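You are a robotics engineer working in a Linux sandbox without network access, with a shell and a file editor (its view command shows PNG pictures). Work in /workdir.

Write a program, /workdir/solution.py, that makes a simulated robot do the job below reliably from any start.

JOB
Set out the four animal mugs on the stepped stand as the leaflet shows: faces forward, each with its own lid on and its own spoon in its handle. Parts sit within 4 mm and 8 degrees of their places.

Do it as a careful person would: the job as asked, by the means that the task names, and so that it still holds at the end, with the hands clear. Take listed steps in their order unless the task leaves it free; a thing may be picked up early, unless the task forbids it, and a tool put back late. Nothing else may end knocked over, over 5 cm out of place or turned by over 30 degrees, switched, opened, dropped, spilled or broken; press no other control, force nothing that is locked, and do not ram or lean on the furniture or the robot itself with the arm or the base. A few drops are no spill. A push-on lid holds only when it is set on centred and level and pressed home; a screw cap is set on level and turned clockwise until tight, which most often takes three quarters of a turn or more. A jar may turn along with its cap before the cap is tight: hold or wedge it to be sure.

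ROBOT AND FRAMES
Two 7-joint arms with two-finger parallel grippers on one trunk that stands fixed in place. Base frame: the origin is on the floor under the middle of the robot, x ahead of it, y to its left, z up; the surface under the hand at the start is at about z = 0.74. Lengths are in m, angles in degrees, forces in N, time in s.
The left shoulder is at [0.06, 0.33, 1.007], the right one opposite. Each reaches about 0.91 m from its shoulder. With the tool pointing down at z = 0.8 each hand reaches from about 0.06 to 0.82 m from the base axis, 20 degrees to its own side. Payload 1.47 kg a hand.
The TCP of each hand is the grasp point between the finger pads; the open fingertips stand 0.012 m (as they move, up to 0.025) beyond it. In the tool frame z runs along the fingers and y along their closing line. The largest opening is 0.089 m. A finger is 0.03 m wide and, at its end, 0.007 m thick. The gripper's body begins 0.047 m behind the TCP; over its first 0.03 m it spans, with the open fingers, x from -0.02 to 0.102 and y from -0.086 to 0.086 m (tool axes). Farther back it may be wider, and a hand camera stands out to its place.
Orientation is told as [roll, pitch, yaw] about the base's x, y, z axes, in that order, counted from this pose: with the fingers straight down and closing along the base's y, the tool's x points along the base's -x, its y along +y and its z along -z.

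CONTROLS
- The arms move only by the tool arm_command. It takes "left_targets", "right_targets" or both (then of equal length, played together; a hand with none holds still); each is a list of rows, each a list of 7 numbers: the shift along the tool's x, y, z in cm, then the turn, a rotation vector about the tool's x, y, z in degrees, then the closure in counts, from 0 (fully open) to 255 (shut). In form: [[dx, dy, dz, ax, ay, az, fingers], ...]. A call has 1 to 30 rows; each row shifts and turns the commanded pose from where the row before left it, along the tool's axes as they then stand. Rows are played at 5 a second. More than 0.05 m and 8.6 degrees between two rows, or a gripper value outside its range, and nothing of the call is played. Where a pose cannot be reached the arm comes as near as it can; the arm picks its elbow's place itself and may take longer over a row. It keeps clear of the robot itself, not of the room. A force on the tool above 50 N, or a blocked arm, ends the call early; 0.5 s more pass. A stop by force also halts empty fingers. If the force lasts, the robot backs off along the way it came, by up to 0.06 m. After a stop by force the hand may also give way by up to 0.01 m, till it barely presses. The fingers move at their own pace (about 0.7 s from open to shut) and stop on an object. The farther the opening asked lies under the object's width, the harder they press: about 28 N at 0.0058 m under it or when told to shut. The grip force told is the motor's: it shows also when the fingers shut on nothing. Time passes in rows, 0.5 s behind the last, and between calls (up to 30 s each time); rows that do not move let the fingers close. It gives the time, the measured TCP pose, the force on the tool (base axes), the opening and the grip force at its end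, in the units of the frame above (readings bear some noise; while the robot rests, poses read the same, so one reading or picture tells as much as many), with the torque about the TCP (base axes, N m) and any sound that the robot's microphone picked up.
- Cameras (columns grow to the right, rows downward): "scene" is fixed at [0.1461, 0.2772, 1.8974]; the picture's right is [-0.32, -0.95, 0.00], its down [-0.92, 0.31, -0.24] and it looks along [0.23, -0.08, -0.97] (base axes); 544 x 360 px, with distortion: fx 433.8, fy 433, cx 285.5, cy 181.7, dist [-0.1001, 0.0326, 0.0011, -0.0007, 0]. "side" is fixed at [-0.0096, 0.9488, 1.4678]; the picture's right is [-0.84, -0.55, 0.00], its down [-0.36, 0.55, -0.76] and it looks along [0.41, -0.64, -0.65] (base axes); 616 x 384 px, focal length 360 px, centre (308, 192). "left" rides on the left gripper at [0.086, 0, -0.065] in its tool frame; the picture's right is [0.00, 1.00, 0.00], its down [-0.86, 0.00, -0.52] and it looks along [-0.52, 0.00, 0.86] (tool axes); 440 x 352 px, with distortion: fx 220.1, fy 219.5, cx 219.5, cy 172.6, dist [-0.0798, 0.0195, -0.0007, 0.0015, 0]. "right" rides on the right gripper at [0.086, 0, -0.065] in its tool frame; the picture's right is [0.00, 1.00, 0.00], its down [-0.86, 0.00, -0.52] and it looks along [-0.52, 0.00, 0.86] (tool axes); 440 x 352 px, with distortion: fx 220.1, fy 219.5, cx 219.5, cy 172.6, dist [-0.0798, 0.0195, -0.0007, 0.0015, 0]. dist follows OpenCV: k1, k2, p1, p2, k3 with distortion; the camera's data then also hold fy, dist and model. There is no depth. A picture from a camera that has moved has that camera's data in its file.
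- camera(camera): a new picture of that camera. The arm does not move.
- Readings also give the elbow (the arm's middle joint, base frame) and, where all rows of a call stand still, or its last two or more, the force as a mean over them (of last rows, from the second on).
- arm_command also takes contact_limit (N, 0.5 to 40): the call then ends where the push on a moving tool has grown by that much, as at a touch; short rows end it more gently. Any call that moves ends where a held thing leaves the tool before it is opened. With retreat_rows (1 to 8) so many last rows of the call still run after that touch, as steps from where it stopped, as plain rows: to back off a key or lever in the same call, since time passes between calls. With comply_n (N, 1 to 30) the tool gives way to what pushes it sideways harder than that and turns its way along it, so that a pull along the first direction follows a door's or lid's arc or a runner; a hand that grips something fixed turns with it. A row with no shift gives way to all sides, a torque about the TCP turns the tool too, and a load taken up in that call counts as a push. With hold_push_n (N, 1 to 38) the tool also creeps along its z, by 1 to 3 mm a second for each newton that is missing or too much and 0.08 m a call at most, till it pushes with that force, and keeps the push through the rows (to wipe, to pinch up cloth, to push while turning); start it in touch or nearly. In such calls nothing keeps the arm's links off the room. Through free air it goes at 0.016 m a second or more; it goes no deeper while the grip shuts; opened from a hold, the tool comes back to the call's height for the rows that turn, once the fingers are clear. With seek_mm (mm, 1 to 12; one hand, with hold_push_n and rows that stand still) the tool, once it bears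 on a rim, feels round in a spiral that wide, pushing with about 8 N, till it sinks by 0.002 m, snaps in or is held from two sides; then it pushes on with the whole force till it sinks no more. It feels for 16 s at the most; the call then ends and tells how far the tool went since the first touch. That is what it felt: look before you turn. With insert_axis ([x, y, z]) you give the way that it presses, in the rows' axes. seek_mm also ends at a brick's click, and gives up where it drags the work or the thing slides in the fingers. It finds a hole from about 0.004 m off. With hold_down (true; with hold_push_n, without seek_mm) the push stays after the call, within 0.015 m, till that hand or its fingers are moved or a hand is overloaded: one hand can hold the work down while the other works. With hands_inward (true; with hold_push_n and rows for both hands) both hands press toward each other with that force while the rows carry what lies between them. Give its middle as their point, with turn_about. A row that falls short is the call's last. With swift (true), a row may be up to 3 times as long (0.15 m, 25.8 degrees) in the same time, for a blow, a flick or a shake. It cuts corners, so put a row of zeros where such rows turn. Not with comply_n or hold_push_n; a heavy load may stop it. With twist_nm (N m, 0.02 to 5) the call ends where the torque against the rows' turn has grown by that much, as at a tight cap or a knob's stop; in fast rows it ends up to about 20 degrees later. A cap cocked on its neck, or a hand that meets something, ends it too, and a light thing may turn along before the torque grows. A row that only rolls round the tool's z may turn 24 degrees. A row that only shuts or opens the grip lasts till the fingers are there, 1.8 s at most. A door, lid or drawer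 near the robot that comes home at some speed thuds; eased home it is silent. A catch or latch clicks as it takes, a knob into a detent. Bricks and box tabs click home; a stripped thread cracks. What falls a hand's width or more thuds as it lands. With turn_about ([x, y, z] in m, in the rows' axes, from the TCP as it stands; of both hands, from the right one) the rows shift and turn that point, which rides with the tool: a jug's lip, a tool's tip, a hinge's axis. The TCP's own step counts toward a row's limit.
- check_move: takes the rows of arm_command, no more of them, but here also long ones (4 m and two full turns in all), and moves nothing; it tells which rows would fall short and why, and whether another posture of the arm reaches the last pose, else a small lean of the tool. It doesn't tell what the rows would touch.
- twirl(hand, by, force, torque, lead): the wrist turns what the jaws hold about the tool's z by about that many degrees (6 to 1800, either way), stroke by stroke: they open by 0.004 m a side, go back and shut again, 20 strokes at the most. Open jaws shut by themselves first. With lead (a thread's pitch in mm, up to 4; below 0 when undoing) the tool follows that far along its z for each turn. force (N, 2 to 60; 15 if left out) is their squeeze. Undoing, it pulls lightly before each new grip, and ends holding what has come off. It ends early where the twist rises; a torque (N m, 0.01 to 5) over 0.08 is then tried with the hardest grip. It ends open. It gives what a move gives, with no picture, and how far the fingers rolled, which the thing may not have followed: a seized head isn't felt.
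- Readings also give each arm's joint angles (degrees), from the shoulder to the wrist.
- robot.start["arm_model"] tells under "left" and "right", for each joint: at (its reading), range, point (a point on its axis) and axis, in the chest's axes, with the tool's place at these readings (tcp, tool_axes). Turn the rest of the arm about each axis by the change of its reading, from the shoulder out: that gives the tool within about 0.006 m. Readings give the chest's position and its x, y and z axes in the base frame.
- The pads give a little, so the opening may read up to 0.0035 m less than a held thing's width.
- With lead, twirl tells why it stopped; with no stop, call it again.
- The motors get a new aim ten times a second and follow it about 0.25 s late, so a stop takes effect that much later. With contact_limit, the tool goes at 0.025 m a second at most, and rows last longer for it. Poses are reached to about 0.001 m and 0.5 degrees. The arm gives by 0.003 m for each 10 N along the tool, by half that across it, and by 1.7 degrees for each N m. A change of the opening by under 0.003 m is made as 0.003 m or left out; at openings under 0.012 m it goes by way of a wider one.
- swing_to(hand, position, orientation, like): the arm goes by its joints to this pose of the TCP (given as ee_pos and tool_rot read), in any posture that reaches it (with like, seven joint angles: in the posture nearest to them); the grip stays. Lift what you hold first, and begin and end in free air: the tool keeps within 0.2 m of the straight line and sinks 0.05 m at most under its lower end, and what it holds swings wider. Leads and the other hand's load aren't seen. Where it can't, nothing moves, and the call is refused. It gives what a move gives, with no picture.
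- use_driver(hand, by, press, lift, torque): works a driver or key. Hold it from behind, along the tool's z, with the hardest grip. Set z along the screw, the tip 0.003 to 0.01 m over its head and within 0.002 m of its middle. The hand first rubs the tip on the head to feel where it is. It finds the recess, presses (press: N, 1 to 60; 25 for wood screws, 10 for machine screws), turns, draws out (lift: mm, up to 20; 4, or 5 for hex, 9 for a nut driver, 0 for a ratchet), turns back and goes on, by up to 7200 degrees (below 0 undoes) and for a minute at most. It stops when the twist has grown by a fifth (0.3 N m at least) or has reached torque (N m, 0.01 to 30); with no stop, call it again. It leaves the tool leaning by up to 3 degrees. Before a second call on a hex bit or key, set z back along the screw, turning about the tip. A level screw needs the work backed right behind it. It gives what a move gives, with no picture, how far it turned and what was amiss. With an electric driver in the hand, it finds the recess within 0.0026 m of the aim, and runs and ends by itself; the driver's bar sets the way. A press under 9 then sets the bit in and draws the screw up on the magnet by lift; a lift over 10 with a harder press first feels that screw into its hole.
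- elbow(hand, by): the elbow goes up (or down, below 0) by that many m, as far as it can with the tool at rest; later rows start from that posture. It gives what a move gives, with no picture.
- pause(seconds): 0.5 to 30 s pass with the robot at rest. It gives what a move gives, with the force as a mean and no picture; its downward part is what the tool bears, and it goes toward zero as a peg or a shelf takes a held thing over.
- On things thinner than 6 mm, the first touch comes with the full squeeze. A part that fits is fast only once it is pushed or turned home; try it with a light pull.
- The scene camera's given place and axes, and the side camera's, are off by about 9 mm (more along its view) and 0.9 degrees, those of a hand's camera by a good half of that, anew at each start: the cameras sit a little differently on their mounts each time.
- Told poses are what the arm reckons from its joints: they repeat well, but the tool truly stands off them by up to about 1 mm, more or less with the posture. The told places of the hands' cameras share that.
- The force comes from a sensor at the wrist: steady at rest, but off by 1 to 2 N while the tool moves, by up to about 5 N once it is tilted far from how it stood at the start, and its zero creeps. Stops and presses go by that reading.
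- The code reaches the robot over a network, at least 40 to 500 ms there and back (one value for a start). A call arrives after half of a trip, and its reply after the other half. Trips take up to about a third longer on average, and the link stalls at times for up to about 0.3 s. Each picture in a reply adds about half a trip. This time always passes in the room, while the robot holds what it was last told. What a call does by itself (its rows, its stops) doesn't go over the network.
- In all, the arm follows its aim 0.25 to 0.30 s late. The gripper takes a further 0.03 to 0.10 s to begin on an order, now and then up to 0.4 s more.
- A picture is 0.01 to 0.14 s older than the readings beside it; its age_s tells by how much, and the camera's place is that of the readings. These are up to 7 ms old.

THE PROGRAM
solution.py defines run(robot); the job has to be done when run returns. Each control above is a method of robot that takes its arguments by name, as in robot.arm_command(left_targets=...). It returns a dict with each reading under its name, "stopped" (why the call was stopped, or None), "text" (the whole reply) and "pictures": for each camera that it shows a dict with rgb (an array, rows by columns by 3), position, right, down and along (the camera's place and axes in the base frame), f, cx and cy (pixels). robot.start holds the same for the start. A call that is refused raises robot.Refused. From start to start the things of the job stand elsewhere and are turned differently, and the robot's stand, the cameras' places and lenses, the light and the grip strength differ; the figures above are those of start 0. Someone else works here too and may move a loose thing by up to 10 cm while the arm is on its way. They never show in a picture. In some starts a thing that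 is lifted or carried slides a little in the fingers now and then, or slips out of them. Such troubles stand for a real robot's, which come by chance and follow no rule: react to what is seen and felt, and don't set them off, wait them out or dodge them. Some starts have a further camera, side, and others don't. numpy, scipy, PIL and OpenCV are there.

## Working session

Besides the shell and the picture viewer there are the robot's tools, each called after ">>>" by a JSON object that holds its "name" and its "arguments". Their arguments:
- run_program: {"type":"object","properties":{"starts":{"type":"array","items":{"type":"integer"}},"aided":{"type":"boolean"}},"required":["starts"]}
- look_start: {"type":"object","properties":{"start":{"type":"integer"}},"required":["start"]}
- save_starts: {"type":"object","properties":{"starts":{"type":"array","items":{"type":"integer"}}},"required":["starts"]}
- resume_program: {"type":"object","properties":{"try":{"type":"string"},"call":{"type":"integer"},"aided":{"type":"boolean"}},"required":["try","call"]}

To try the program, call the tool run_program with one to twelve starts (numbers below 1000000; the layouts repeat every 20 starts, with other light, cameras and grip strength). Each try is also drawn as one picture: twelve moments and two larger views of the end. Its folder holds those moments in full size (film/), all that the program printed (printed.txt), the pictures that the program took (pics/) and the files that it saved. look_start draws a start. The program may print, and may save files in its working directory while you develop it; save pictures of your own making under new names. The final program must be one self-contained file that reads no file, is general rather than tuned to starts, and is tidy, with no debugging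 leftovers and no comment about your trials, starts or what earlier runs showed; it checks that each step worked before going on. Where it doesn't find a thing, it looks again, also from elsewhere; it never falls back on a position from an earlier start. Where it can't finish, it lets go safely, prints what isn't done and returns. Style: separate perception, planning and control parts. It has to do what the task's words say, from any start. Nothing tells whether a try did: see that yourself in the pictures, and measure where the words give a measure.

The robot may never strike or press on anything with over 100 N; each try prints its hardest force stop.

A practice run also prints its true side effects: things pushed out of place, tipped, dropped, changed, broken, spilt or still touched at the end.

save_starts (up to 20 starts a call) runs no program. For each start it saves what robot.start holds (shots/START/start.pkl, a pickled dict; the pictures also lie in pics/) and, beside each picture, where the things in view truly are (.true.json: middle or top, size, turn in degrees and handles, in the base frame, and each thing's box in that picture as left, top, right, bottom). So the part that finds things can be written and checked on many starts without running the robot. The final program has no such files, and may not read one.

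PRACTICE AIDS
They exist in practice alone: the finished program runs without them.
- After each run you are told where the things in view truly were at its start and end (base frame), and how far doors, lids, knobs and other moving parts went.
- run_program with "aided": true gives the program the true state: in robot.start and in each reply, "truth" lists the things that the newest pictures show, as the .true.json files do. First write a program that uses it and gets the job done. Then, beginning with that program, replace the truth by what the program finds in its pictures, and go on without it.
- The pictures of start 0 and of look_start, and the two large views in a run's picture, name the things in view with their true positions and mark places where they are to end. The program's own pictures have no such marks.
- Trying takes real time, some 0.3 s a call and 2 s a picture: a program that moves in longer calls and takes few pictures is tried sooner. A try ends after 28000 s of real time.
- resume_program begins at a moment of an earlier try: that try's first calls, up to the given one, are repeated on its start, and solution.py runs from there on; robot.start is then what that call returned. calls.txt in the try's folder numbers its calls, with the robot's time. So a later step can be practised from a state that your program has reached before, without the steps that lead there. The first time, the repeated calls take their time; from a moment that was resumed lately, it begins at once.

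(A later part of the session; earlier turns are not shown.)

```bash
cd /workdir && cat src/c_planning.py
```

```text
# =============================================================================
# Planning
# =============================================================================

class Arm:
    """Kinematics of one arm, solved with the upper arm's roll held at zero."""

    def __init__(self, model, chest):
        self.zero = np.radians(model["at"])
        self.limits = np.radians(model["range"]) + np.array([6, -6]) * DEG
        self.limits[3, 0] = 32 * DEG  # the elbow stays bent, so that short moves stay precise
        self.points = np.array(model["point"]) + chest
        self.axes = unit(np.array(model["axis"], float))
        self.cross = np.array([np.cross(np.eye(3), axis) for axis in self.axes])
        self.tool = shift(*(np.array(model["tcp"]) + chest))
        self.tool[:3, :3] = Rotation.from_matrix(np.array(model["tool_axes"]).T).as_matrix()
        self.shoulder = self.points[0]
        self.sense = np.sign(self.axes[0, 2])

    def forward(self, joints):
        """Tool poses, and each joint's point and axis, for rows of joint angles."""
        moved = np.tile(np.eye(4), (len(joints), 1, 1))
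        points, axes = [], []
        for j, (point, axis, cross) in enumerate(zip(self.points, self.axes, self.cross)):
            points.append(carry(moved, point))
            axes.append(moved[:, :3, :3] @ axis)
            angle = (joints[:, j] - self.zero[j])[:, None, None]
            step = np.tile(np.eye(4), (len(joints), 1, 1))
            step[:, :3, :3] += np.sin(angle) * cross + (1 - np.cos(angle)) * (cross @ cross)
            step[:, :3, 3] = point - step[:, :3, :3] @ point
            moved = moved @ step
        return moved @ self.tool, np.stack(points, 1), np.stack(axes, 1)

    def solve(self, poses, seed=None):
        """Joint angles for a stack of tool poses, and which of them are within reach."""
        joints = np.zeros((len(poses), 7))
        if seed is None:
            wrist = carry(poses, np.array([0, 0, -0.247])) - self.shoulder
            bearing = np.arctan2(wrist[:, 1], wrist[:, 0])
            yaw = np.arctan2(-poses[:, 0, 1], poses[:, 1, 1])
            joints[:] = 0, 0.2, 0, 1.9, 0, 1.1, 0
            joints[:, 0] = self.sense * bearing
            joints[:, 6] = self.sense * wrap(np.pi - yaw + bearing)
        else:
            joints[:] = seed
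        miss = np.ones(len(poses))
        busy = np.arange(len(poses))
        for _ in range(25):
            tool, points, axes = self.forward(joints[busy])
            error = np.c_[poses[busy, :3, 3] - tool[:, :3, 3],
                          0.3 * rotvec_of(poses[busy] @ inverse(tool))]
            miss[busy] = np.linalg.norm(error, axis=1)
            rates = np.concatenate([np.cross(axes, tool[:, None, :3, 3] - points), 0.3 * axes], 2)
            rates[:, 2] = 0
            normal = rates.transpose(0, 2, 1) @ rates + 1e-4 * np.eye(6)
            step = (rates @ np.linalg.solve(normal, error[..., None]))[..., 0]
            joints[busy] += step / np.maximum(1, np.abs(step).max(1, keepdims=True) / 0.4)
            busy = busy[miss[busy] > 1e-4]
            if not len(busy):
                break
        if seed is None:
            joints[:, 6] = wrap(joints[:, 6])
        return joints, (miss < 5e-4) & self.allows(joints)

    def allows(self, joints):
        within = ((joints > self.limits[:, 0]) & (joints < self.limits[:, 1])).all(1)
        unfolded = (joints[:, 3] < 166 * DEG) & (joints[:, 5] > 8 * DEG) & (np.abs(joints[:, 4]) < 95 * DEG)
        return within & unfolded


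def hand_points(opening):
    """Points on the hand in the tool frame: the fingers and the bulk behind them."""
    fingers = [finger_points(opening, side) for side in (-1, 1)]
    palm = grid((-0.03, 0, 0.03), (-0.04, -0.02, 0, 0.02, 0.04), (-0.06,))
    camera = grid((0.045, 0.064, 0.083, 0.102), (-0.024, -0.008, 0.008, 0.024), (-0.047, -0.09))
    wrist = [circle(0, 0, z, 0.055, 10) for z in (-0.09, -0.12, -0.16, -0.2, -0.25)]
    return np.vstack([*fingers, palm, camera, *wrist])


def solid_points(kind):
    """Points on the outside of a part, in its frame."""
    points = []
    for frame, half, rounding in SOLIDS[kind]:
        around = circle(0, 0, 0, 1, 16 if half[0] > 0.02 else 8)
        around[:, :2] = np.sign(np.round(around[:, :2], 6)) * (half[:2] - rounding) + around[:, :2] * rounding
        levels = np.linspace(-half[2], half[2], 2 + int(half[2] / 0.012))
        points += [carry(frame, around + z * UP) for z in levels]
    return np.vstack(points)


@dataclass(frozen=True)
class Handling:
    """How a kind of part is handled."""
    draw: float  # straight way up that frees the fingers from it, or it from its holder
    insert: float  # straight way down into its seat
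    stand_off: float  # above the grasp, where the hand looks before it goes in
    hover: float  # above the goal, where it looks before it sets the part down


HANDLING = {"mug": Handling(0.04, 0.012, 0.08, 0.03), "lid": Handling(0.03, 0.014, 0.07, 0.045),
            "spoon": Handling(0.038, 0.057, 0.06, 0.078), "lying spoon": Handling(0.055, 0.038, 0.08, 0.05),
            **dict.fromkeys(LOOSE_KINDS, Handling(0.06, 0.015, 0.1, 0.04))}


@dataclass(frozen=True, eq=False)
class Grasp:
    tool: np.ndarray  # the tool's pose in the part's frame
    width: float  # between the pads
    opening: float  # of the fingers on the way in and out
    cost: float


def pinch(spot, yaw, lean, pad, depth, width, opening, cost):
    """The grasp that brings a spot of a part so far across the pads and up from their tips; angles in degrees."""
    tool = shift(*spot) @ turn(z=yaw * DEG) @ turn(y=lean * DEG) @ FINGERS_DOWN
    return Grasp(tool @ shift(-pad, 0, depth - tip_reach(width)), width, opening, cost + abs(lean) / 12)


def end_pinches(way, radius, heights, opening, cost):
    """Grasps of a part by its top and its underside, from one side, with the fingertips in to a radius."""
    width = heights[1] - heights[0]
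    return [Grasp(turn(z=way * DEG) @ shift(radius, 0, np.mean(heights)) @ turn(y=-90 * DEG) @ turn(z=side * DEG)
                  @ shift(z=-tip_reach(width)), width, opening, cost) for side in (90, -90)]


def face_pinches(ways):
    """Grasps of a lid by its faces, best between its ears."""
    return [hold for way in ways
            for hold in end_pinches(way, 0.023, (-0.00075, 0.01475), 0.036, 3 + abs(way % 180 - 90) / 40)]


def rim_pinches():
    """Grasps across an upturned lid. To right it, the hand leans toward its top and grips with the pads' corners."""
    halfway = 42  # from this lean, it leans about as far to the other side at the end
    across = [pinch(0.025 * UP, 90 * side, lean * side, -0.005 * side * np.sign(lean), 0.009, 0.077, WIDE_OPEN,
                    (abs(lean - halfway) - abs(lean)) / 12) for side in (1, -1) for lean in (-20, 0, 28, 38, 48, 58)]
    return [replace(hold, tool=turn(z=spin * DEG) @ inverse(LID_LAID) @ hold.tool, cost=hold.cost + abs(spin) / 10)
            for spin in (0, -30, 30, -60, 60, 90) for hold in across]


def wall_pinches(tilt, leans=range(-165, 181, 15)):
    """Grasps across a mug from all sides; the best lean is halfway to standing it up, or else to laying it down."""
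    halfway = (tilt / DEG + 90 * (tilt > 120 * DEG)) / 2
    return [pinch((MUG_HEIGHT / 2 + 0.012 * np.cos(lean * DEG)) * UP, yaw, lean, -0.005 * np.sin(2 * lean * DEG), 0.009,
                  0.074, WIDE_OPEN, (abs(abs(lean) - halfway) - abs(lean)) / 12)
            for yaw in range(0, 360, 10) for lean in leans]


def grasps_of(part):
    """The ways to take a part."""
    kind, leans = part.kind, (0, -12, 12, -24, 24, -36, 36)
    if kind == "mug":
        return [pinch(0.060 * UP, yaw + side, lean, 0, 0.0176, 0.073, WIDE_OPEN, 0.5 * (side == 0) + abs(yaw) / 60)
                for yaw in range(-50, 51, 10) for side in (180, 0) for lean in leans]
    if kind == "askew mug":
        return wall_pinches(tilt_of(part.pose)) + [
            hold for way in range(0, 360, 15) for hold in end_pinches(way, 0.012, (0, MUG_HEIGHT), WIDE_OPEN, 4)]
    if kind in ("lid", "askew lid"):
        askew = kind == "askew lid"
        holds = [(lean, -np.clip(lean, -36, 36) / 3100) for lean in leans + (-50, 50, -64, 64) * askew]
        by_knob = [pinch(0.030 * UP, yaw + side, lean, pad, 0.008, 0.017, 0.040, abs(yaw) / 12)
                   for yaw in (0, -12, 12, -28, 28) for side in (180, 0) for lean, pad in holds]
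        return by_knob + face_pinches([*range(50, 131, 10), *range(230, 311, 10)]) * askew
    if kind == "upturned lid":
        return [replace(hold, tool=LID_LAID @ hold.tool) for hold in rim_pinches() + face_pinches(range(250, 291, 10))]
    if kind == "spoon":
        hiding = 6  # from this lean on, the fingers hide ever more of the stem from the camera
        return [pinch(0.095 * UP, side, lean, 0, 0.012, 0.0063, 0.028, 0.3 * (side == 180) + max(0, lean / hiding - 1))
                for side in (180, 0) for lean in leans + (-6, 6, -18, 18, -30, 30, -44, 44)]
    holds = ((0, 0), (-0.02, 0), (-0.04, 0), (0.01, 24), (0.01, 36), (0.01, 45))  # of a lying spoon
    return [pinch((0, y, 0.0033), 90 * side, lean * side, -0.0135 * side * (lean > 0), 0.0018, 0.0063, 0.031,
                  -lean / 12) for side in (1, -1) for y, lean in holds]


def raised(tools, height):
    """Tool poses that are moved up as steeply as they can be without moving across the pads."""
    poses, across = tools.copy(), tools[..., :3, 1]
    poses[..., :3, 3] += height * unit(UP - across[..., 2:] * across)
    return poses


@dataclass
class Transfer:
    side: str
    grasp: Grasp
    goal: np.ndarray
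    cost: float


def look_pose(target, yaw, elevation, distance, pitch=0.0):
    """The tool pose whose camera sees the target along yaw and down by elevation; pitch lifts the fingers."""
    camera = turn(z=yaw) @ turn(y=elevation + CAMERA_TILT - 90 * DEG) @ FINGERS_DOWN @ CAMERA_ON_TOOL
    camera[:3, 3] = target
    return camera @ shift(z=-distance) @ turn(x=-pitch) @ inverse(CAMERA_ON_TOOL)


def tool_pose(x, y, z, yaw, lean=0):
    """A tool pose with the fingers down or leaning toward the camera; the angles are in degrees."""
    return upright(x, y, z, yaw * DEG) @ turn(y=lean * DEG) @ FINGERS_DOWN


# Where each hand waits while the other works, and from where it overlooks the table, high above all on it.
PARKING = {"left": tool_pose(0.22, 0.68, 1.13, 200), "right": tool_pose(0.22, -0.66, 1.13, 150)}
OVERVIEWS = {
    "right": [tool_pose(0.30, -0.08, 1.18, 0, 3), tool_pose(0.42, 0.05, 1.18, -90, 6),
              tool_pose(0.55, -0.22, 1.2, 180, 26), tool_pose(0.50, 0.02, 1.2, 180, 26)],
    "left": [tool_pose(0.30, 0.26, 1.18, 20, 3), tool_pose(0.30, 0.58, 1.18, 5, 3),
             tool_pose(0.55, 0.64, 1.2, 180, 26), tool_pose(0.55, 0.40, 1.2, 180, 26),
             tool_pose(0.50, 0.15, 1.2, 180, 26), tool_pose(0.42, -0.05, 1.18, 130, 26)],
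}


@dataclass
class Sight:
    """A wish for a view; see look_pose. `slack` is the play in yaw, and the subject does not count as in the way."""
    target: np.ndarray
    yaw: float
    elevation: float
    distance: float
    pitch: float = 0.0
    slack: float = 40 * DEG
    subject: tuple = None


class Planner:
    TRAVEL_GAP = 0.022
    GRASP_GAP = 0.003

    def __init__(self, world, arms):
        self.world, self.arms = world, arms

    def rate(self, side, part, grasps, pose, rise):
        """What each grasp costs with the part at a pose and up to `rise` above it; inf if it is no good."""
        arm = self.arms[side]
        tools = pose @ np.array([g.tool for g in grasps])
        low, good = arm.solve(tools)
        high, reached = arm.solve(raised(tools, rise), low)
        lean = np.arccos(np.clip(-tools[:, 2, 2], -1, 1))
        good &= reached & (lean < 70 * DEG) & (np.abs(tools[:, 2, 1]) < np.sin(56 * DEG))
        cost = np.full(len(grasps), np.inf)
        if good.any():
            others, chosen = self.world.known([part]), list(itertools.compress(grasps, good))
            opened, shut = np.swapaxes([(hand_points(g.opening), hand_points(g.width)) for g in chosen], 0, 1)
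            lowest = 0.005 * (part.kind == "lying spoon")  # the fingers all but touch what it lies on
            stages = [(shut, lowest)] + [(opened, z) for z in np.linspace(lowest, rise, 3)]
            swept = np.hstack([carry(raised(tools[good], z), points) for points, z in stages])
            gap = clearance(swept, others)
            if part.kind == "askew mug":  # its own handle may be in the way, but it moves with the mug
                gap = np.minimum(gap, 2 * clearance(swept, [Thing("handle", pose=pose)], table=False) - 0.003)
            stretch = np.maximum(0, 1 - np.minimum(low, high)[good, 3] / (62 * DEG))
            wound = np.maximum(0, np.abs(low[good, 6]) / (150 * DEG) - 1)
            cramped = np.maximum(0, 1 - gap / 0.015)
            flat = np.maximum(0, lean[good] / (56 * DEG) - 1)
            cost[good] = np.where(gap > self.GRASP_GAP, 6 * stretch + 15 * (wound + flat) + 5 * cramped ** 2, np.inf)
        return cost

    def rate_pick(self, side, part, grasps, pose):
        return self.rate(side, part, grasps, pose, self.draw_of(part.kind, pose))

    def rate_place(self, side, part, grasps, pose):
        return self.rate(side, part, grasps, pose, max(HANDLING[part.kind].insert, HANDLING[part.kind].draw))

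    @staticmethod
    def draw_of(kind, pose):
        """How far a part is lifted straight up; a spoon sits deeper in a handle than in the block."""
        seated = kind == "spoon" and pose[2, 3] > TABLE + LOW_STEP
        return HANDLING[kind].insert if seated else HANDLING[kind].draw

    def above(self, side, tool, least, wish):
        """A pose `wish` above the tool's; at the arm's limit, one that is lower or nearer the shoulder."""
        arm = self.arms[side]
        inward = unit((arm.shoulder - tool[:3, 3]) * (1, 1, 0))
        steps = grid(np.linspace(max(wish, least), least, 4), (0, 0.25, 0.5, -0.25))
        poses = np.array([shift(*(z * UP + k * (z - least) * inward)) @ tool for z, k in steps])
        good = arm.solve(poses)[1]
        return poses[np.argmax(good)] if good.any() else poses[-1]

    def transfer(self, part, goals, handicaps):
        """The best way to bring a part to one of the goals, or else to a spot from where that can be done."""
        grasps = self.shortlist(part) if part.kind == "askew mug" else grasps_of(part)
        own = np.array([g.cost for g in grasps])
        picks = {s: own + self.rate_pick(s, part, grasps, part.pose) for s in self.arms}
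        if not np.isfinite(list(picks.values())).any() or (part.kind in FALLEN and self.pinned(part)):
            raise NoWay(f"no way to take the {part}")
        places = {s: np.array([self.rate_place(s, part, grasps, goal) for goal in goals]) for s in self.arms}
        toll = 12 if part.sort == "mug" else 3  # for a goal at which the part is not upright yet
        options = [Transfer(s, grasps[np.argmin(costs)], goal,
                            costs.min() + handicaps[s] + toll * tilt_of(goal @ part.laid))
                   for s in self.arms for goal, costs in zip(goals, picks[s] + places[s])]
        best = min(options, key=lambda option: option.cost)
        if not np.isfinite(best.cost):
            best = self.relay(part, grasps, picks, {s: own + places[s].min(0) for s in self.arms}) or best
        if not np.isfinite(best.cost):
            raise Setback(f"no way to bring the {part} to its place")
        return best

    def shortlist(self, part, count=96):
        """Out of the many ways to take a part, those that suit one of the arms best."""
        grasps = grasps_of(part)
        costs = np.min([self.rate_pick(side, part, grasps, part.pose) for side in self.arms], axis=0)
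        return [grasps[i] for i in np.argsort(costs + [g.cost for g in grasps])[:count]]

    def pinned(self, part):
        """Whether a mug would be in the way of lifting a part straight up."""
        points = carry(part.pose, np.vstack([piece.points for piece in shape_of(part.kind, part.animal).pieces]))
        lifted = points + np.arange(0.006, 0.07, 0.006)[:, None, None] * UP
        return clearance(lifted, self.world.mugs_around(part), table=False).min() < -0.004

    def aside_goals(self, part):
        """Where a part can be put out of the way, or be let go so that it comes upright."""
        if part.kind == "spoon":
            return self.world.empty_sockets()
        if part.kind == "lying spoon":
            return [seat @ turn(z=yaw * DEG) @ inverse(SPOON_LAID)
                    for seat in self.world.empty_sockets()[:2] for yaw in range(0, 360, 30)]
        poses = [pose for side in self.arms for pose in self.resting_poses(part, [side])]
        if part.kind == "askew mug":  # it may be laid down first where it can be stood up next
            righting = wall_pinches(90 * DEG, (-45, 45))
            return poses + [pose @ end for end in MUG_LAID for pose in poses
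                            if any(self.rate_pick(side, part, righting, pose @ end).min() < 4 for side in self.arms)]
        ends = {"askew lid": [np.eye(4), lid_on_edge(50 * DEG), lid_on_edge(50 * DEG) @ turn(z=np.pi)],
                "upturned lid": [lid_on_edge(50 * DEG), lid_on_edge(65 * DEG)]}.get(part.kind, [np.eye(4)])
        return [pose @ end @ inverse(part.laid) for end in ends for pose in poses]

    def free_spots(self, part):
        """Spots where a part can wait: empty handles and sockets for a spoon, else room amid the things."""
        others = self.world.known([part])
        if part.kind == "spoon":
            return np.reshape(self.world.empty_handles() + self.world.empty_sockets(), (-1, 4, 4))[:, :3, 3]
        corners = np.array(self.world.first_spots + self.world.spots(), np.float32)
        outline = cv2.convexHull(corners)
        spots = grid(*(np.arange(lo, hi, 0.03) for lo, hi in zip(corners.min(0), corners.max(0))), [TABLE])
        spots = spots[[cv2.pointPolygonTest(outline, (float(x), float(y)), False) > 0 for x, y, _ in spots]]
        room = np.vstack([circle(0, 0, z, r, 12) for z in (0.012, 0.06) for r in (0.015, 0.045)])
        return spots[clearance(spots[:, None] + room, others, table=False) > 0.03]

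    def resting_poses(self, part, sides):
        """Level poses at a few free spots that the given arms reach with ease."""
        spots = self.free_spots(part)
        strain = sum(np.abs(np.linalg.norm((spots - self.arms[s].shoulder)[:, :2], axis=1) - 0.45) for s in sides)
        easiest = spots[np.argsort(strain)[:12]]
        return [upright(*spot, yaw * DEG) for spot in easiest[::1 + len(easiest) // 5] for yaw in range(0, 360, 60)]

    def relay(self, part, grasps, picks, places):
        """A transfer to a spot on the table from where one of the arms can finish."""
        options = []
        for first, second in itertools.product(self.arms, repeat=2):
            ins = [i for i in np.argsort(picks[first])[:4] if np.isfinite(picks[first][i])]
            outs = [i for i in np.argsort(places[second])[:4] if np.isfinite(places[second][i])]
            for pose in self.resting_poses(part, (first, second)) if ins and outs else []:
                down = picks[first][ins] + self.rate_place(first, part, [grasps[i] for i in ins], pose)
                on = places[second][outs] + self.rate_pick(second, part, [grasps[i] for i in outs], pose)
                options.append(Transfer(first, grasps[ins[np.argmin(down)]], pose, down.min() + on.min()))
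        return min(options, key=lambda option: option.cost, default=None)

    def viewpoints(self, sight, handicaps):
        """Arms and free poses with a clear sight of the target, the most like the wish first."""
        changes = grid(np.linspace(-sight.slack, sight.slack, 9), np.array([0, 10, 20, 30, -10]) * DEG,
                       (0, 0.04, 0.09, 0.15))
        poses = np.array([look_pose(sight.target, sight.yaw + a, sight.elevation + e, sight.distance + d, sight.pitch)
                          for a, e, d in changes])
        good = clearance(carry(poses, hand_points(WIDE_OPEN)), self.world.known()) > 0.028
        costs = np.abs(changes) @ (1, 1.5, 6)
        if sight.subject is not None:
            eyes = (poses @ CAMERA_ON_TOOL)[:, None, None, :3, 3]
            ends = np.vstack([circle(*sight.target, 0.03, 6), sight.target])[:, None]
            lines = ends + (eyes - ends) * np.linspace(0.05, 0.8, 30)[:, None]
            blocked = (clearance(lines, self.world.known(sight.subject), table=False) < 0.002).mean(1)
            good &= blocked < 0.5
            costs += 4 * blocked
        options = [(costs[i] + handicap / 5, side, poses[i]) for side, handicap in handicaps.items()
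                   for i in np.flatnonzero(good & self.arms[side].solve(poses)[1])]
        return [option[1:] for option in sorted(options, key=lambda option: option[0])]

    def route(self, side, start, joints, goal, points, without=(), stride=70 * DEG):
        """A low, clear way: straight up, swings by the joints of up to a stride each, straight down to the goal.

        Returns the tool poses at its corners, each with the joints that it is swung to
        or None for a straight move.
        """
        arm, things = self.arms[side], self.world.known(without)
        goal_joints, reached = arm.solve(goal[None])
        if not reached[0]:
            raise Setback(f"the {side} arm cannot reach that pose")

        def gap_of(poses):
            return clearance(carry(poses, points), things).min()

        def exits(pose, seed):
            """Poses above a pose, to or from which a straight move is clear."""
            inward = unit((arm.shoulder - pose[:3, 3]) * (1, 1, 0))
            steps = grid((0, 0.02, 0.04, 0.06, 0.09, 0.12, 0.16, 0.2, 0.25, 0.3), (0, 0.3, -0.3))
            poses = np.array([shift(*(z * (UP + k * inward))) @ pose for z, k in steps])
            solved, good = arm.solve(poses, seed)
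            least = min(gap_of(pose[None]) - 0.001, 0.012)
            found = {}
            for (z, _), via, angles in zip(steps[good], poses[good], solved[good]):
                if z not in found and gap_of(blend(pose, via, np.linspace(0, 1, 2 + int(z / 0.02)))) > least:
                    found[z] = z, via, angles
            return list(found.values()) or [(0.0, pose, seed)]

        def swing(a, b):
            count = 3 + int(np.abs((b - a) * (1, 1, 1, 1, 0.4, 0.4, 0.25)).max() / 0.035)
            return arm.forward(np.linspace(a, b, count))[0]

        best = None
        pairs = itertools.product(exits(start, joints), exits(goal, goal_joints[0]))
        for out, into in sorted(pairs, key=lambda pair: pair[0][0] + pair[1][0]):
            gap = gap_of(swing(out[2], into[2]))
            if best is None or gap > best[0]:
                best = gap, [out, into]
            if gap > self.TRAVEL_GAP:
                break
        gap, (out, into) = best
        stops = [out[2], into[2]]
        if gap < self.TRAVEL_GAP:
            for lean, bend in ((-15, 115), (-35, 125)):
                between = (out[2] + into[2]) / 2
                between[1:6] = np.array([lean, 0, bend, 0, 180 + lean - bend]) * DEG
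                detour = min(gap_of(swing(out[2], between)), gap_of(swing(between, into[2])))
                if detour > gap:
                    gap, stops = detour, [out[2], between, into[2]]
        if gap < 0.008:
            raise Setback(f"no clear way for the {side} hand")
        corners = [(out[1], None)] if out[0] else []
        for a, b in zip(stops, stops[1:]):
            legs = np.linspace(a, b, 2 + int(np.abs((b - a) * (1, 1, 1, 1, 0.5, 0.5, 0.5)).max() / stride))[1:]
            corners += zip(arm.forward(legs)[0], legs)
        corners[-1] = into[1], into[2]
        return corners + ([(goal, None)] if into[0] else [])
```

```bash
cd /workdir && cat src/d_control.py && sed -n 1,270p src/e_job.py
```

```text
# =============================================================================
# Control
# =============================================================================

class Hand:
    """One arm and its gripper. Rows continue from the commanded pose, so that is tracked."""

    def __init__(self, robot, side):
        self.robot, self.side = robot, side
        self.reply = robot.start
        self.aim = self.pose
        self.counts = 0
        self.parked = False

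    def reading(self, name):
        return self.reply[f"{self.side}_{name}"]

    @property
    def pose(self):
        pose = shift(*self.reading("ee_pos"))
        pose[:3, :3] = Rotation.from_euler("xyz", self.reading("tool_rot"), degrees=True).as_matrix()
        return pose @ FINGERS_DOWN

    @property
    def joints(self):
        return np.radians(self.reading("joint angles"))

    @property
    def width(self):
        return self.reading("grip_width")

    def call(self, control, **arguments):
        try:
            self.reply = getattr(self.robot, control)(**arguments)
        except self.robot.Refused as refusal:
            raise Refusal(f"the {self.side} arm refused {control}: {refusal}") from None
        return self.reply["stopped"]

    def settle(self):
        self.call("pause", seconds=0.5)

    def rows_to(self, goal, stride):
        distance, angle = apart(self.aim, goal)
        count = int(max(distance / stride, angle / (8 * DEG))) + 1
        poses = blend(self.aim, goal, np.linspace(0, 1, count + 1))
        steps = inverse(poses[:-1]) @ poses[1:]
        return np.c_[100 * steps[:, :3, 3], np.degrees(rotvec_of(steps)), np.full(count, self.counts)].tolist()

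    def slide(self, goal, stride=0.03, touch=None, rest=True):
        """Moves straight to a pose. With `touch` (N) it ends at a contact; tells whether it met one."""
        rows = self.rows_to(goal, stride) + [[0, 0, 0, 0, 0, 0, self.counts]] * (2 if rest else 0)
        limit = {"contact_limit": touch} if touch else {}
        self.parked = False
        for first in range(0, len(rows), 30):
            stopped = self.call("arm_command", **{f"{self.side}_targets": rows[first:first + 30]}, **limit)
            if stopped:
                self.settle()
                self.aim = self.on_line(goal)
                if touch and "force" in stopped:
                    return True
                raise Setback(f"the {self.side} hand was stopped: {stopped}")
        self.arrive(goal)
        return False

    def on_line(self, goal):
        """Where the commanded pose lies after a stop: on its line, as far along as the tool got."""
        way = (goal - self.aim)[:3, 3]
        share = np.clip((self.pose - self.aim)[:3, 3] @ way / max(way @ way, 1e-9), 0, 1)
        aim = blend(self.aim, goal, [share])[0]
        distance, angle = apart(aim, self.pose)
        return aim if distance < 0.002 and angle < 1.5 * DEG else self.pose

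    def arrive(self, goal):
        self.aim = goal
        distance, angle = apart(goal, self.pose)
        if distance > 0.008 or angle > 4 * DEG:
            self.settle()
            distance, angle = apart(goal, self.pose)
            if distance > 0.005 or angle > 3 * DEG:
                self.aim = self.pose
                raise Setback(f"the {self.side} hand fell short of its pose")

    def swing(self, goal, joints):
        orientation = Rotation.from_matrix((goal @ FINGERS_DOWN)[:3, :3]).as_euler("xyz", degrees=True)
        self.parked = False
        stopped = self.call("swing_to", hand=self.side, position=goal[:3, 3].tolist(),
                            orientation=orientation.tolist(), like=np.degrees(joints).tolist())
        if stopped:
            self.settle()
            self.aim = self.pose
            raise Setback(f"the {self.side} hand was stopped: {stopped}")
        self.arrive(goal)

    def follow(self, corners):
        """Goes along a planned route and comes to rest; it does not go on without what it holds."""
        width = self.width
        for pose, joints in corners:
            if self.width < width - PAD_GIVE:
                raise Setback(f"the {self.side} hand has lost its load")
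            if joints is None:
                self.slide(pose, stride=0.04, rest=False)
            else:
                self.swing(pose, joints)
        self.settle()

    def set_opening(self, opening):
        counts = int(round(255 * (1 - opening / WIDE_OPEN)))
        if counts != self.counts:
            self.counts = counts
            self.call("arm_command", **{f"{self.side}_targets": [[0, 0, 0, 0, 0, 0, counts]]})

    def picture(self):
        return self.robot.camera(camera=self.side)["pictures"][self.side]


# =============================================================================
# The job
# =============================================================================

class Rig:
    """The two hands with their cameras; one works while the other waits aside."""

    def __init__(self, robot):
        self.hands = {side: Hand(robot, side) for side in ("left", "right")}
        chest = np.array(robot.start["chest position"])
        arms = {side: Arm(robot.start["arm_model"][side], chest) for side in self.hands}
        self.world = World([arm.shoulder for arm in arms.values()])
        self.planner, self.perception = Planner(self.world, arms), Perception(self.world)
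        self.glare = dict.fromkeys(self.hands, 0.0)

    def handicaps(self):
        """What speaks against each hand: that it is parked, or that its pictures are washed out."""
        return {side: hand.parked + 6 * ramp(self.glare[side], 0.1, 0.3) for side, hand in self.hands.items()}

    def fly(self, hand, goal, load=None):
        points = hand_points(hand.width)
        if load:
            points = np.vstack([points, carry(inverse(hand.pose) @ load.pose, solid_points(load.kind))])
        try:
            hand.follow(self.planner.route(hand.side, hand.aim, hand.joints, goal, points, [load]))
        except Refusal:
            hand.follow(self.planner.route(hand.side, hand.aim, hand.joints, goal, points, [load], 20 * DEG))

    def park(self, hand):
        if not hand.parked:
            self.fly(hand, PARKING[hand.side])
            hand.parked = True

    def rise(self):
        """Lifts the working hand above all that may have come near it."""
        for hand in self.hands.values():
            if not hand.parked:
                with contextlib.suppress(Setback):
                    hand.slide(self.planner.above(hand.side, hand.aim, 0, TABLE + 0.2 - hand.aim[2, 3]))

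    def visit(self, hand, goal, opening=WIDE_OPEN):
        """Takes an empty hand to a pose, where it looks. The fingers are as narrow as may be on the way."""
        for other in self.hands.values():
            if other is not hand:
                self.park(other)
        if opening < hand.width:
            hand.set_opening(opening)
        self.fly(hand, goal)
        hand.set_opening(opening)
        return self.look(hand)

    def look(self, hand):
        view = View(self.perception.cameras[hand.side], hand.picture(), hand.pose, hand.width)
        self.glare[hand.side] += 0.3 * (1 - view.legible.sum() / view.free.sum() - self.glare[hand.side])
        return view

    def look_at(self, sight, side=None):
        """A list with one view that is like the wished one, or with none if there is no such view."""
        handicaps = {side: 0} if side else self.handicaps()
        for side, pose in self.planner.viewpoints(sight, handicaps)[:24:6]:
            with contextlib.suppress(Setback):
                return [self.visit(self.hands[side], pose)]
        return []


class Scout:
    """Chooses where to look, until what is needed has been seen."""

    def __init__(self, rig):
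        self.rig, self.world, self.perception = rig, rig.world, rig.perception
        self.faced = set()  # the lids whose front is known
        self.checked = set()  # pairs of a part and a neighbour that has been searched for on its account

    def overlook(self):
        views = []
        for side, poses in OVERVIEWS.items():
            for pose in poses:
                with contextlib.suppress(Setback):
                    views.append(self.rig.visit(self.rig.hands[side], pose))
        if not views:
            raise Setback("no hand can look over the table")
        return views

    def comb(self, views):
        """Looks at the table patch by patch, from other sides, for as long as something is missing."""
        for yaw, x in ((45, 0.35), (200, 0.6), (-60, 0.5)):
            if not self.world.missing():
                return
            for y in (-0.25, 0.05, 0.35, 0.65):
                views += self.rig.look_at(Sight(np.array([x, y, TABLE]), yaw * DEG, 70 * DEG, 0.46))
            self.perception.find_missing(views)

    def survey(self):
        """Finds all things and calibrates the cameras on them."""
        views = self.overlook()
        self.perception.find_missing(views)
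        if self.world.stand.pose is None or self.world.leaflet.pose is None:
            self.comb(views)
        if self.world.stand.pose is None:
            raise Setback("the stand is nowhere to be seen")
        spots = np.array([part.pose[:3, 3] for part in self.world.known() if part.kind in ("lid", "stand")])
        for side, target in (("left", self.world.stand.pose[:3, 3] + 0.04 * UP), ("right", spots.mean(0))):
            for yaw in (90, 180, 270, 0):
                views += self.rig.look_at(Sight(target, yaw * DEG, 60 * DEG, 0.36), side)
        self.perception.calibrate(views)
        self.perception.find_missing(views)
        self.comb(views)
        self.world.first_spots = self.world.spots()

    def find_again(self, thing, spot):
        """Searches for a thing that may have left its place: around a spot at first, then everywhere."""
        self.rig.rise()
        views, lost_before = [], {t for t in self.world.missing() if (t.sort, t.animal) != (thing.sort, thing.animal)}
        for yaw in (0, 90, 180, 270):
            views += self.rig.look_at(Sight(np.append(spot, TABLE + 0.06), yaw * DEG, 62 * DEG, 0.32))
            if len(views) > 1:
                self.forget_unseen(views, [thing])
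                self.perception.find_missing(views, spot)
                if thing.sort == "spoon":
                    self.perception.find_lying_spoons(views, spot)
                if lost_before.issuperset(self.world.missing()):
                    return
        self.find_loose(views, [part for part in self.world.missing() if part not in lost_before])
        if not lost_before.issuperset(self.world.missing()):
            self.search(views, [thing])

    def find_loose(self, views, things):
        """Looks closely at the places where the mugs and lids among the things may have come to rest at an angle."""
        for part in [thing for thing in things if thing.kind in ("mug", "lid")]:
            mug = self.world.part("mug", part.animal)
            on_mug = [] if mug.pose is None else [mug.pose[:3, 3] + (MUG_HEIGHT + 0.012) * UP]
            for place in self.perception.hiding_places(views, part) + on_mug:
                close = [view for yaw in range(45, 360, 90)
                         for view in self.rig.look_at(Sight(place, yaw * DEG, 66 * DEG, 0.24))]
                if len(close) > 1 and self.perception.find_loose(close, part, place):
                    for neighbour in self.world.mugs_around(self.world.stand_in(part)):
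                        self.perception.recognise(close, neighbour)
                    break

    def search(self, views, doubted=()):
        """Searches the whole table for what is missing, whether it stands or lies."""
        views += self.overlook()
        self.forget_unseen(views, doubted)
        self.perception.find_missing(views)
        self.perception.find_lying_spoons(views)
        self.comb(views)
        self.perception.find_lying_spoons(views)
        self.find_loose(views, self.world.missing())

    def search_afresh(self):
        """Finds the fallen parts anew, and searches again for those that are missing."""
        for thing in self.world.known():
            if thing.kind in FALLEN:
                spot, thing.pose = thing.pose[:2, 3], None
                self.find_again(thing, spot)
        if set(self.world.missing()).intersection(self.world.parts):
            self.search([])

    def forget_unseen(self, views, things):
        for thing in things:
            if thing.pose is not None and not self.perception.recognise(views, thing):
                self.forget(thing)

    def forget(self, thing):
        for rider in self.world.riders(thing):
            self.forget(rider)
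        self.faced.discard(thing)
        thing.pose = None

    def look_at_face(self, part, height, distance, pitch=0.0, behind=False):
        """Looks at the front or the back of a part."""
        yaw = yaw_of(part.pose) + (270 if behind else 90) * DEG
        subject = part, self.world.support(part, part.pose)
        sight = Sight(part.pose[:3, 3] + height * UP, yaw, 48 * DEG, distance, pitch, 32 * DEG, subject)
        views = self.rig.look_at(sight)
        for view in views:
            self.mind_neighbours(view, part)
        return views

    def mind_neighbours(self, view, part):
        """Checks in a view that the things around a part are where they were."""
        for thing in self.world.known([part]):
            if (thing.kind in ("mug", "lid", "block") and apart(thing.pose, part.pose)[0] < 0.25
                    and (part, thing) not in self.checked and self.perception.belies(view, thing)):
                self.checked.add((part, thing))
                raise Astray(thing)

    def study_lid(self, lid):
        """Tells a lid's front from its back by the marks on its ears."""
        marks = {False: [], True: []}
        for distance, behind in itertools.product((0.12, 0.17), marks):
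            for view in self.look_at_face(lid, 0.02, distance, 20 * DEG, behind):
                if not self.perception.measure([view], lid):
                    raise Astray(lid)
                marks[behind] += mark_strengths(view, lid, self.world.known())
            front, back = (np.mean(strengths or UNSEEN_MARKS) for strengths in marks.values())
            if all(marks.values()) and abs(front - back) > 0.3:
                break
        if not any(marks.values()):
            raise Setback(f"the ears of the {lid} are not in sight")
        if back > front:
            lid.pose = lid.pose @ turn(z=np.pi)
        self.faced.add(lid)

    def study_spoon(self, spoon):
        """Sees a spoon and its holder from the side that the hand's own view does not show; gives that view."""
        holder = self.world.support(spoon, spoon.pose)
        for behind in (False, True):
            views = self.look_at_face(spoon, 0.06, 0.22, behind=behind)
            if views and not self.perception.recognise(views, holder):
                raise Astray(holder)
            if self.perception.shows(views, spoon):
                return views
        raise Astray(spoon)

    def study(self, part):
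        """Takes the views that a part needs before it is picked up."""
        if part.kind == "lid" and part not in self.faced:
            self.study_lid(part)
        elif part.kind == "spoon":
            self.study_spoon(part)
        elif part.kind in ("block", "lying spoon") and part.pose is not None:
            views = self.look_at_face(part, 0.01, 0.2) + self.look_at_face(part, 0.01, 0.2, behind=True)
            if not self.perception.measure(views, part):
                raise Astray(part)

    def confirm(self, view, part):
        """Checks in a hand's view from above that a part is where it is believed to be, and measures it."""
        if part.kind != "spoon" and not self.perception.measure(
                [view], part, UNTURNED if part.kind == "lid" else STANDING):
            raise Astray(part)
        self.mind_neighbours(view, part)

    def confirm_base(self, view, part, base):
        """Checks and measures, in a hand's view from above, the thing on which a held part is to be set."""
        if (part.kind, base.kind) == ("spoon", "mug"):
            self.perception.measure_mouth(view, base)
        else:
            self.perception.measure([view], base, UNTURNED)
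        if self.perception.belies(view, base):
            raise Astray(base)

    def verify(self, hand, part):
        """Measures a part that a hand has just set down; where it seems off, with a second view."""
        if part.kind in LOOSE_KINDS:  # it settles once it is let go
            self.forget(part)
            raise Astray(self.world.part(part.sort, part.animal), hand.pose)
        if part.kind == "lying spoon" and tilt_of(part.pose) > 45 * DEG:
            lying, part = part, self.world.part(part.sort, part.animal)
            part.pose, lying.pose = lying.pose @ lying.laid, None
        holder = self.world.support(part, part.pose)
        if part.kind == "spoon" and holder.kind == "mug":
            self.perception.measure_nudge([self.rig.look(hand)] + self.study_spoon(part), holder, part)
        elif part.sort == "spoon":
            self.study(part)
        else:
            views = [self.rig.look(hand)] if part.kind == "mug" else self.look_at_face(part, 0.02, 0.2, 10 * DEG)
            if not self.perception.measure(views, part) or self.world.misfit(part) > NEAT:
                views += self.look_at_face(part, 0.03, 0.2, 10 * DEG, behind=part.kind == "lid")
                if not self.perception.measure(views, part):
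                    raise Astray(part)

    def review(self):
        """Checks the display from the front and the back; gives the parts that neither view shows."""
        stand = self.world.stand
        if stand.pose is None:
            raise Setback("the stand is nowhere to be seen")
        views = [view for yaw in (90, 270) for view in self.rig.look_at(
```

```bash
cd /workdir && sed -n 270,540p src/e_job.py
```

```text
        views = [view for yaw in (90, 270) for view in self.rig.look_at(
            Sight(stand.pose[:3, 3] + 0.09 * UP, yaw_of(stand.pose) + yaw * DEG, 55 * DEG, 0.3))]
        for mug in self.world.riders(stand):
            if mug.kind == "mug" and len(views) > 1:
                self.perception.measure_knock(views, mug)
        return [part for part in self.world.parts
                if part.pose is not None and not any(self.perception.shows([view], part) for view in views)]


class Handler:
    """Picks parts up and sets them down, checking each step."""
    PROBES = (0, 0.003, -0.003, 0.0055, -0.0055)  # along the line of sight, where a held spoon's tip is unsure

    def __init__(self, rig, scout):
        self.rig, self.scout = rig, scout
        self.world, self.planner, self.perception = rig.world, rig.planner, rig.perception
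        self.grasp = None  # the one in use
        self.grip = None  # the held part's pose in the tool frame
        self.tries = collections.Counter()  # how often each hand has gone for each part

    def move(self, part, goals):
        """Brings a part to one of the goals, or to a spot on the way there."""
        handicaps = {side: cost + self.tries[part, side] ** 2 / 2 for side, cost in self.rig.handicaps().items()}
        transfer = self.planner.transfer(part, goals, handicaps)
        hand, self.grasp, place = self.rig.hands[transfer.side], transfer.grasp, self.world.place(part, transfer.goal)
        self.tries[part, hand.side] += 1
        self.reach_for(hand, part)
        origin = self.world.place(part, part.pose)
        try:
            self.lift(hand, part)
            self.set_down(hand, part, place)
        except Exception:
            self.put_back(hand, part, origin)
            raise
        self.let_go(hand, part)
        self.scout.verify(hand, part)

    def reach_for(self, hand, part):
        """Brings the open fingers around a part, with a look before and after the way down."""
        grasp, draw = self.grasp.tool, self.planner.draw_of(part.kind, part.pose)
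        planned = part.pose @ grasp
        stand_off = self.planner.above(hand.side, raised(planned, draw), 0, HANDLING[part.kind].stand_off - draw)
        self.scout.confirm(self.rig.visit(hand, stand_off, self.grasp.opening), part)
        if apart(planned, part.pose @ grasp)[1] > 15 * DEG:
            raise Setback(f"the {part} has turned")
        hand.slide(raised(part.pose @ grasp, draw), rest=False)
        try:
            touched = hand.slide(part.pose @ grasp, touch=5)
            self.scout.confirm(self.rig.look(hand), part)
            distance, angle = apart(hand.aim, part.pose @ grasp)
            if touched or distance > 0.003 or angle > 6 * DEG:
                raise Setback(f"the fingers did not come around the {part}")
        except Setback:
            self.withdraw(hand, part)
            raise

    def holds(self, hand):
        return abs(hand.width - self.grasp.width) < PAD_GIVE

    def feel(self, hand, part):
        """Checks by the fingers' opening that a part is held."""
        part.pose = hand.pose @ self.grip
        if not self.holds(hand):
            raise Astray(part)

    def lift(self, hand, part):
        self.grip, draw = inverse(hand.pose) @ part.pose, self.planner.draw_of(part.kind, part.pose)
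        hand.set_opening(0)
        self.feel(hand, part)
        hand.slide(shift(z=draw) @ hand.aim, stride=0.015)
        self.feel(hand, part)

    def watch(self, hand, part):
        """Checks that a part is still held, and measures how."""
        self.feel(hand, part)
        view = self.rig.look(hand)
        self.perception.measure_held(view, part, hand.pose)
        self.grip = inverse(hand.pose) @ part.pose
        return view

    def set_down(self, hand, part, place):
        """Carries a held part to a place and lowers it until it is felt and seen to sit there."""
        handling, part.pose = HANDLING[part.kind], hand.pose @ self.grip
        hover = self.planner.above(hand.side, place.pose @ inverse(self.grip), handling.insert, handling.hover)
        self.rig.fly(hand, hover, part)
        for probe in self.PROBES if part.sort == "spoon" else (0, 0, 0):
            view = self.watch(hand, part)
            if place.base is not None:
                self.scout.confirm_base(view, part, place.base)
            goal = place.pose
            touched = self.lower(hand, part, shift(*(probe * np.cross(hand.aim[:3, 1], UP))) @ goal)
            if touched and part.kind == "mug" and level_error(goal, part.pose, TUBE_X) > 0.0012:
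                touched = self.lower(hand, part, goal)  # its hold shows best where it touches down
            if touched and self.sits(part, goal):
                seen = part.kind in ("mug", "lid")  # these stay where they were last seen, the others settle
                part.pose = upright(*part.pose[:2, 3], goal[2, 3], yaw_of(part.pose)) if seen else goal
                return
            rise = max(0.003, (goal - part.pose)[2, 3] + handling.insert)
            hand.slide(shift(z=rise) @ hand.aim, stride=0.015, rest=False)
            hand.slide(hover)
        raise Setback(f"the {part} cannot be set down") if place.base is None else Astray(place.base)

    def lower(self, hand, part, goal):
        """Lowers a held part straight onto a goal; tells whether it touched anything."""
        aim = goal @ inverse(part.pose) @ hand.aim
        touched = (hand.slide(shift(z=HANDLING[part.kind].insert) @ aim, stride=0.005, touch=4)
                   or hand.slide(shift(z=-0.012) @ aim, stride=0.003, touch=2.5))
        self.watch(hand, part)
        return touched

    @staticmethod
    def sits(part, goal):
        height, twist = (part.pose - goal)[2, 3], yaw_of(inverse(goal) @ part.pose)
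        if part.sort == "spoon":
            return -0.006 < height < 0.018  # deep enough in its hole to slide home
        if part.kind in FALLEN:
            return abs(height) < 0.008
        return level_error(goal, part.pose) < 0.002 and abs(height) < 0.0035 and abs(twist) < 3 * DEG

    def put_back(self, hand, part, origin):
        """After a setback, returns the part to where it came from, or else lowers it onto what is below."""
        hand.settle()
        if self.holds(hand):
            try:
                self.set_down(hand, part, origin)
                self.let_go(hand, part)
                return
            except Setback:
                if self.holds(hand):
                    with contextlib.suppress(Setback):
                        hand.slide(shift(z=TABLE - hand.aim[2, 3]) @ hand.aim, stride=0.004, touch=2.5)
        part.pose = origin.pose
        self.scout.faced.discard(part)
        self.let_go(hand, part)
        raise Astray(part, hand.pose)

    def let_go(self, hand, part):
        hand.set_opening(self.grasp.opening)
        self.withdraw(hand, part)

    def withdraw(self, hand, part):
        handling = HANDLING[part.kind]
        hand.slide(raised(hand.aim, handling.draw), rest=False)
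        hand.slide(self.planner.above(hand.side, hand.aim, 0, handling.stand_off - handling.draw))


class Job:
    """Sets the parts out in the leaflet's order, and puts right what has gone wrong."""
    STRETCH, PATIENCE = 6, 18  # attempts with one part: at a stretch, and in all
    PASSABLE = 0.9  # the share of the tolerance that will do where a part does not come out neater

    def __init__(self, robot):
        self.rig = Rig(robot)
        self.world, self.scout = self.rig.world, Scout(self.rig)
        self.handler = Handler(self.rig, self.scout)
        self.attempts = collections.Counter()
        self.troubles = {}  # what last went wrong with each part

    def in_place(self, part, share=1.0):
        """Whether a part has been seen in its place, within a share of the tolerance."""
        return self.world.misfit(part) < share and (part.kind != "lid" or part in self.scout.faced)

    def due(self, part, share):
        """Whether a part is to be moved now: it has fallen, or is not in its place while its base is."""
        if part.pose is None:
            return part not in self.world.missing()
        base = self.world.base_of(part)
        ready = base.pose is not None if part.kind == "mug" else self.in_place(base)
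        return ready and not self.in_place(part, share)

    def set_out(self, part, share):
        """Works on a part until it is in its place; the first attempts aim at a share of the tolerance."""
        for attempt in range(min(self.STRETCH, self.PATIENCE - self.attempts[part])):
            if not self.due(part, share if attempt < 3 else self.PASSABLE):
                return
            self.attempts[part] += 1
            try:
                self.advance(part, share)
            except Setback as setback:
                self.troubles[part] = setback
                if isinstance(setback, NoWay):
                    return
                if isinstance(setback, Astray):
                    self.scout.find_again(setback.thing, setback.spot)

    def advance(self, part, share):
        """Brings a part to its place or, if it has fallen or is hemmed in, to where that can be done next."""
        if part.pose is not None:
            with contextlib.suppress(NoWay):
                self.clear(part)
                self.scout.study(part)
                if not self.in_place(part, share):
                    self.handler.move(part, [self.world.goal_of(part)])
                return
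        self.rescue(part)

    def set_out_all(self, kind, share):
        """Sets out the parts of one kind, in two passes: one may only be reached once the others are away."""
        for wanted, part in itertools.product((share, self.PASSABLE), self.world.parts):
            if part.kind == kind:
                self.set_out(part, wanted)

    def clear(self, part):
        for rider in self.world.riders(part)[::-1]:
            self.put_aside(rider)

    def put_aside(self, part):
        """Stands a spoon in the block, or a mug or a lid upright on the table."""
        self.clear(part)
        self.scout.study(part)
        if part.kind == "lying spoon":
            self.scout.study(self.world.block)
        goals = self.rig.planner.aside_goals(part)
        if not goals:
            raise Setback(f"there is no place for the {part}")
        self.handler.move(part, goals)

    def rescue(self, part):
        """Puts a part aside; the mugs on the stand that hem it in are taken away first, one by one."""
        while part not in self.world.missing():
            thing = self.world.stand_in(part)
            with contextlib.suppress(NoWay):
                self.put_aside(thing)
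                return
            self.make_room(thing)
            self.scout.find_again(thing, thing.pose[:2, 3])

    def make_room(self, thing):
        for mug in filter(self.world.on_display, self.world.mugs_around(thing)):
            with contextlib.suppress(NoWay):
                self.put_aside(mug)
                return
        raise NoWay(f"no way to take the {thing}")

    def run(self):
        self.scout.survey()
        for share in (NEAT, self.PASSABLE, self.PASSABLE):
            self.scout.search_afresh()
            for step, kind in enumerate(PART_KINDS):
                self.set_out_all(kind, share)
                for earlier in PART_KINDS[:step + 1] if step else ():  # a rescue may have undone some of them
                    self.set_out_all(earlier, self.PASSABLE)
            for part in self.scout.review():
                if part.pose is not None:
                    self.scout.find_again(part, part.pose[:2, 3])
            if all(self.in_place(part) for part in self.world.parts):
                return

    def finish(self):
        for hand in self.rig.hands.values():
            with contextlib.suppress(Setback):
                self.rig.park(hand)
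        undone = [part for part in self.world.parts if not self.in_place(part)]
        for part in undone:
            reason = "not found" if part in self.world.missing() else self.troubles.get(part, "not set out")
            print(f"Not in place: the {part} ({reason})")
        if not undone:
            print("All parts are in their places.")


def run(robot):
    job = Job(robot)
    try:
        job.run()
    except Exception as trouble:
        print(f"Cannot go on: {trouble}")
    job.finish()
```

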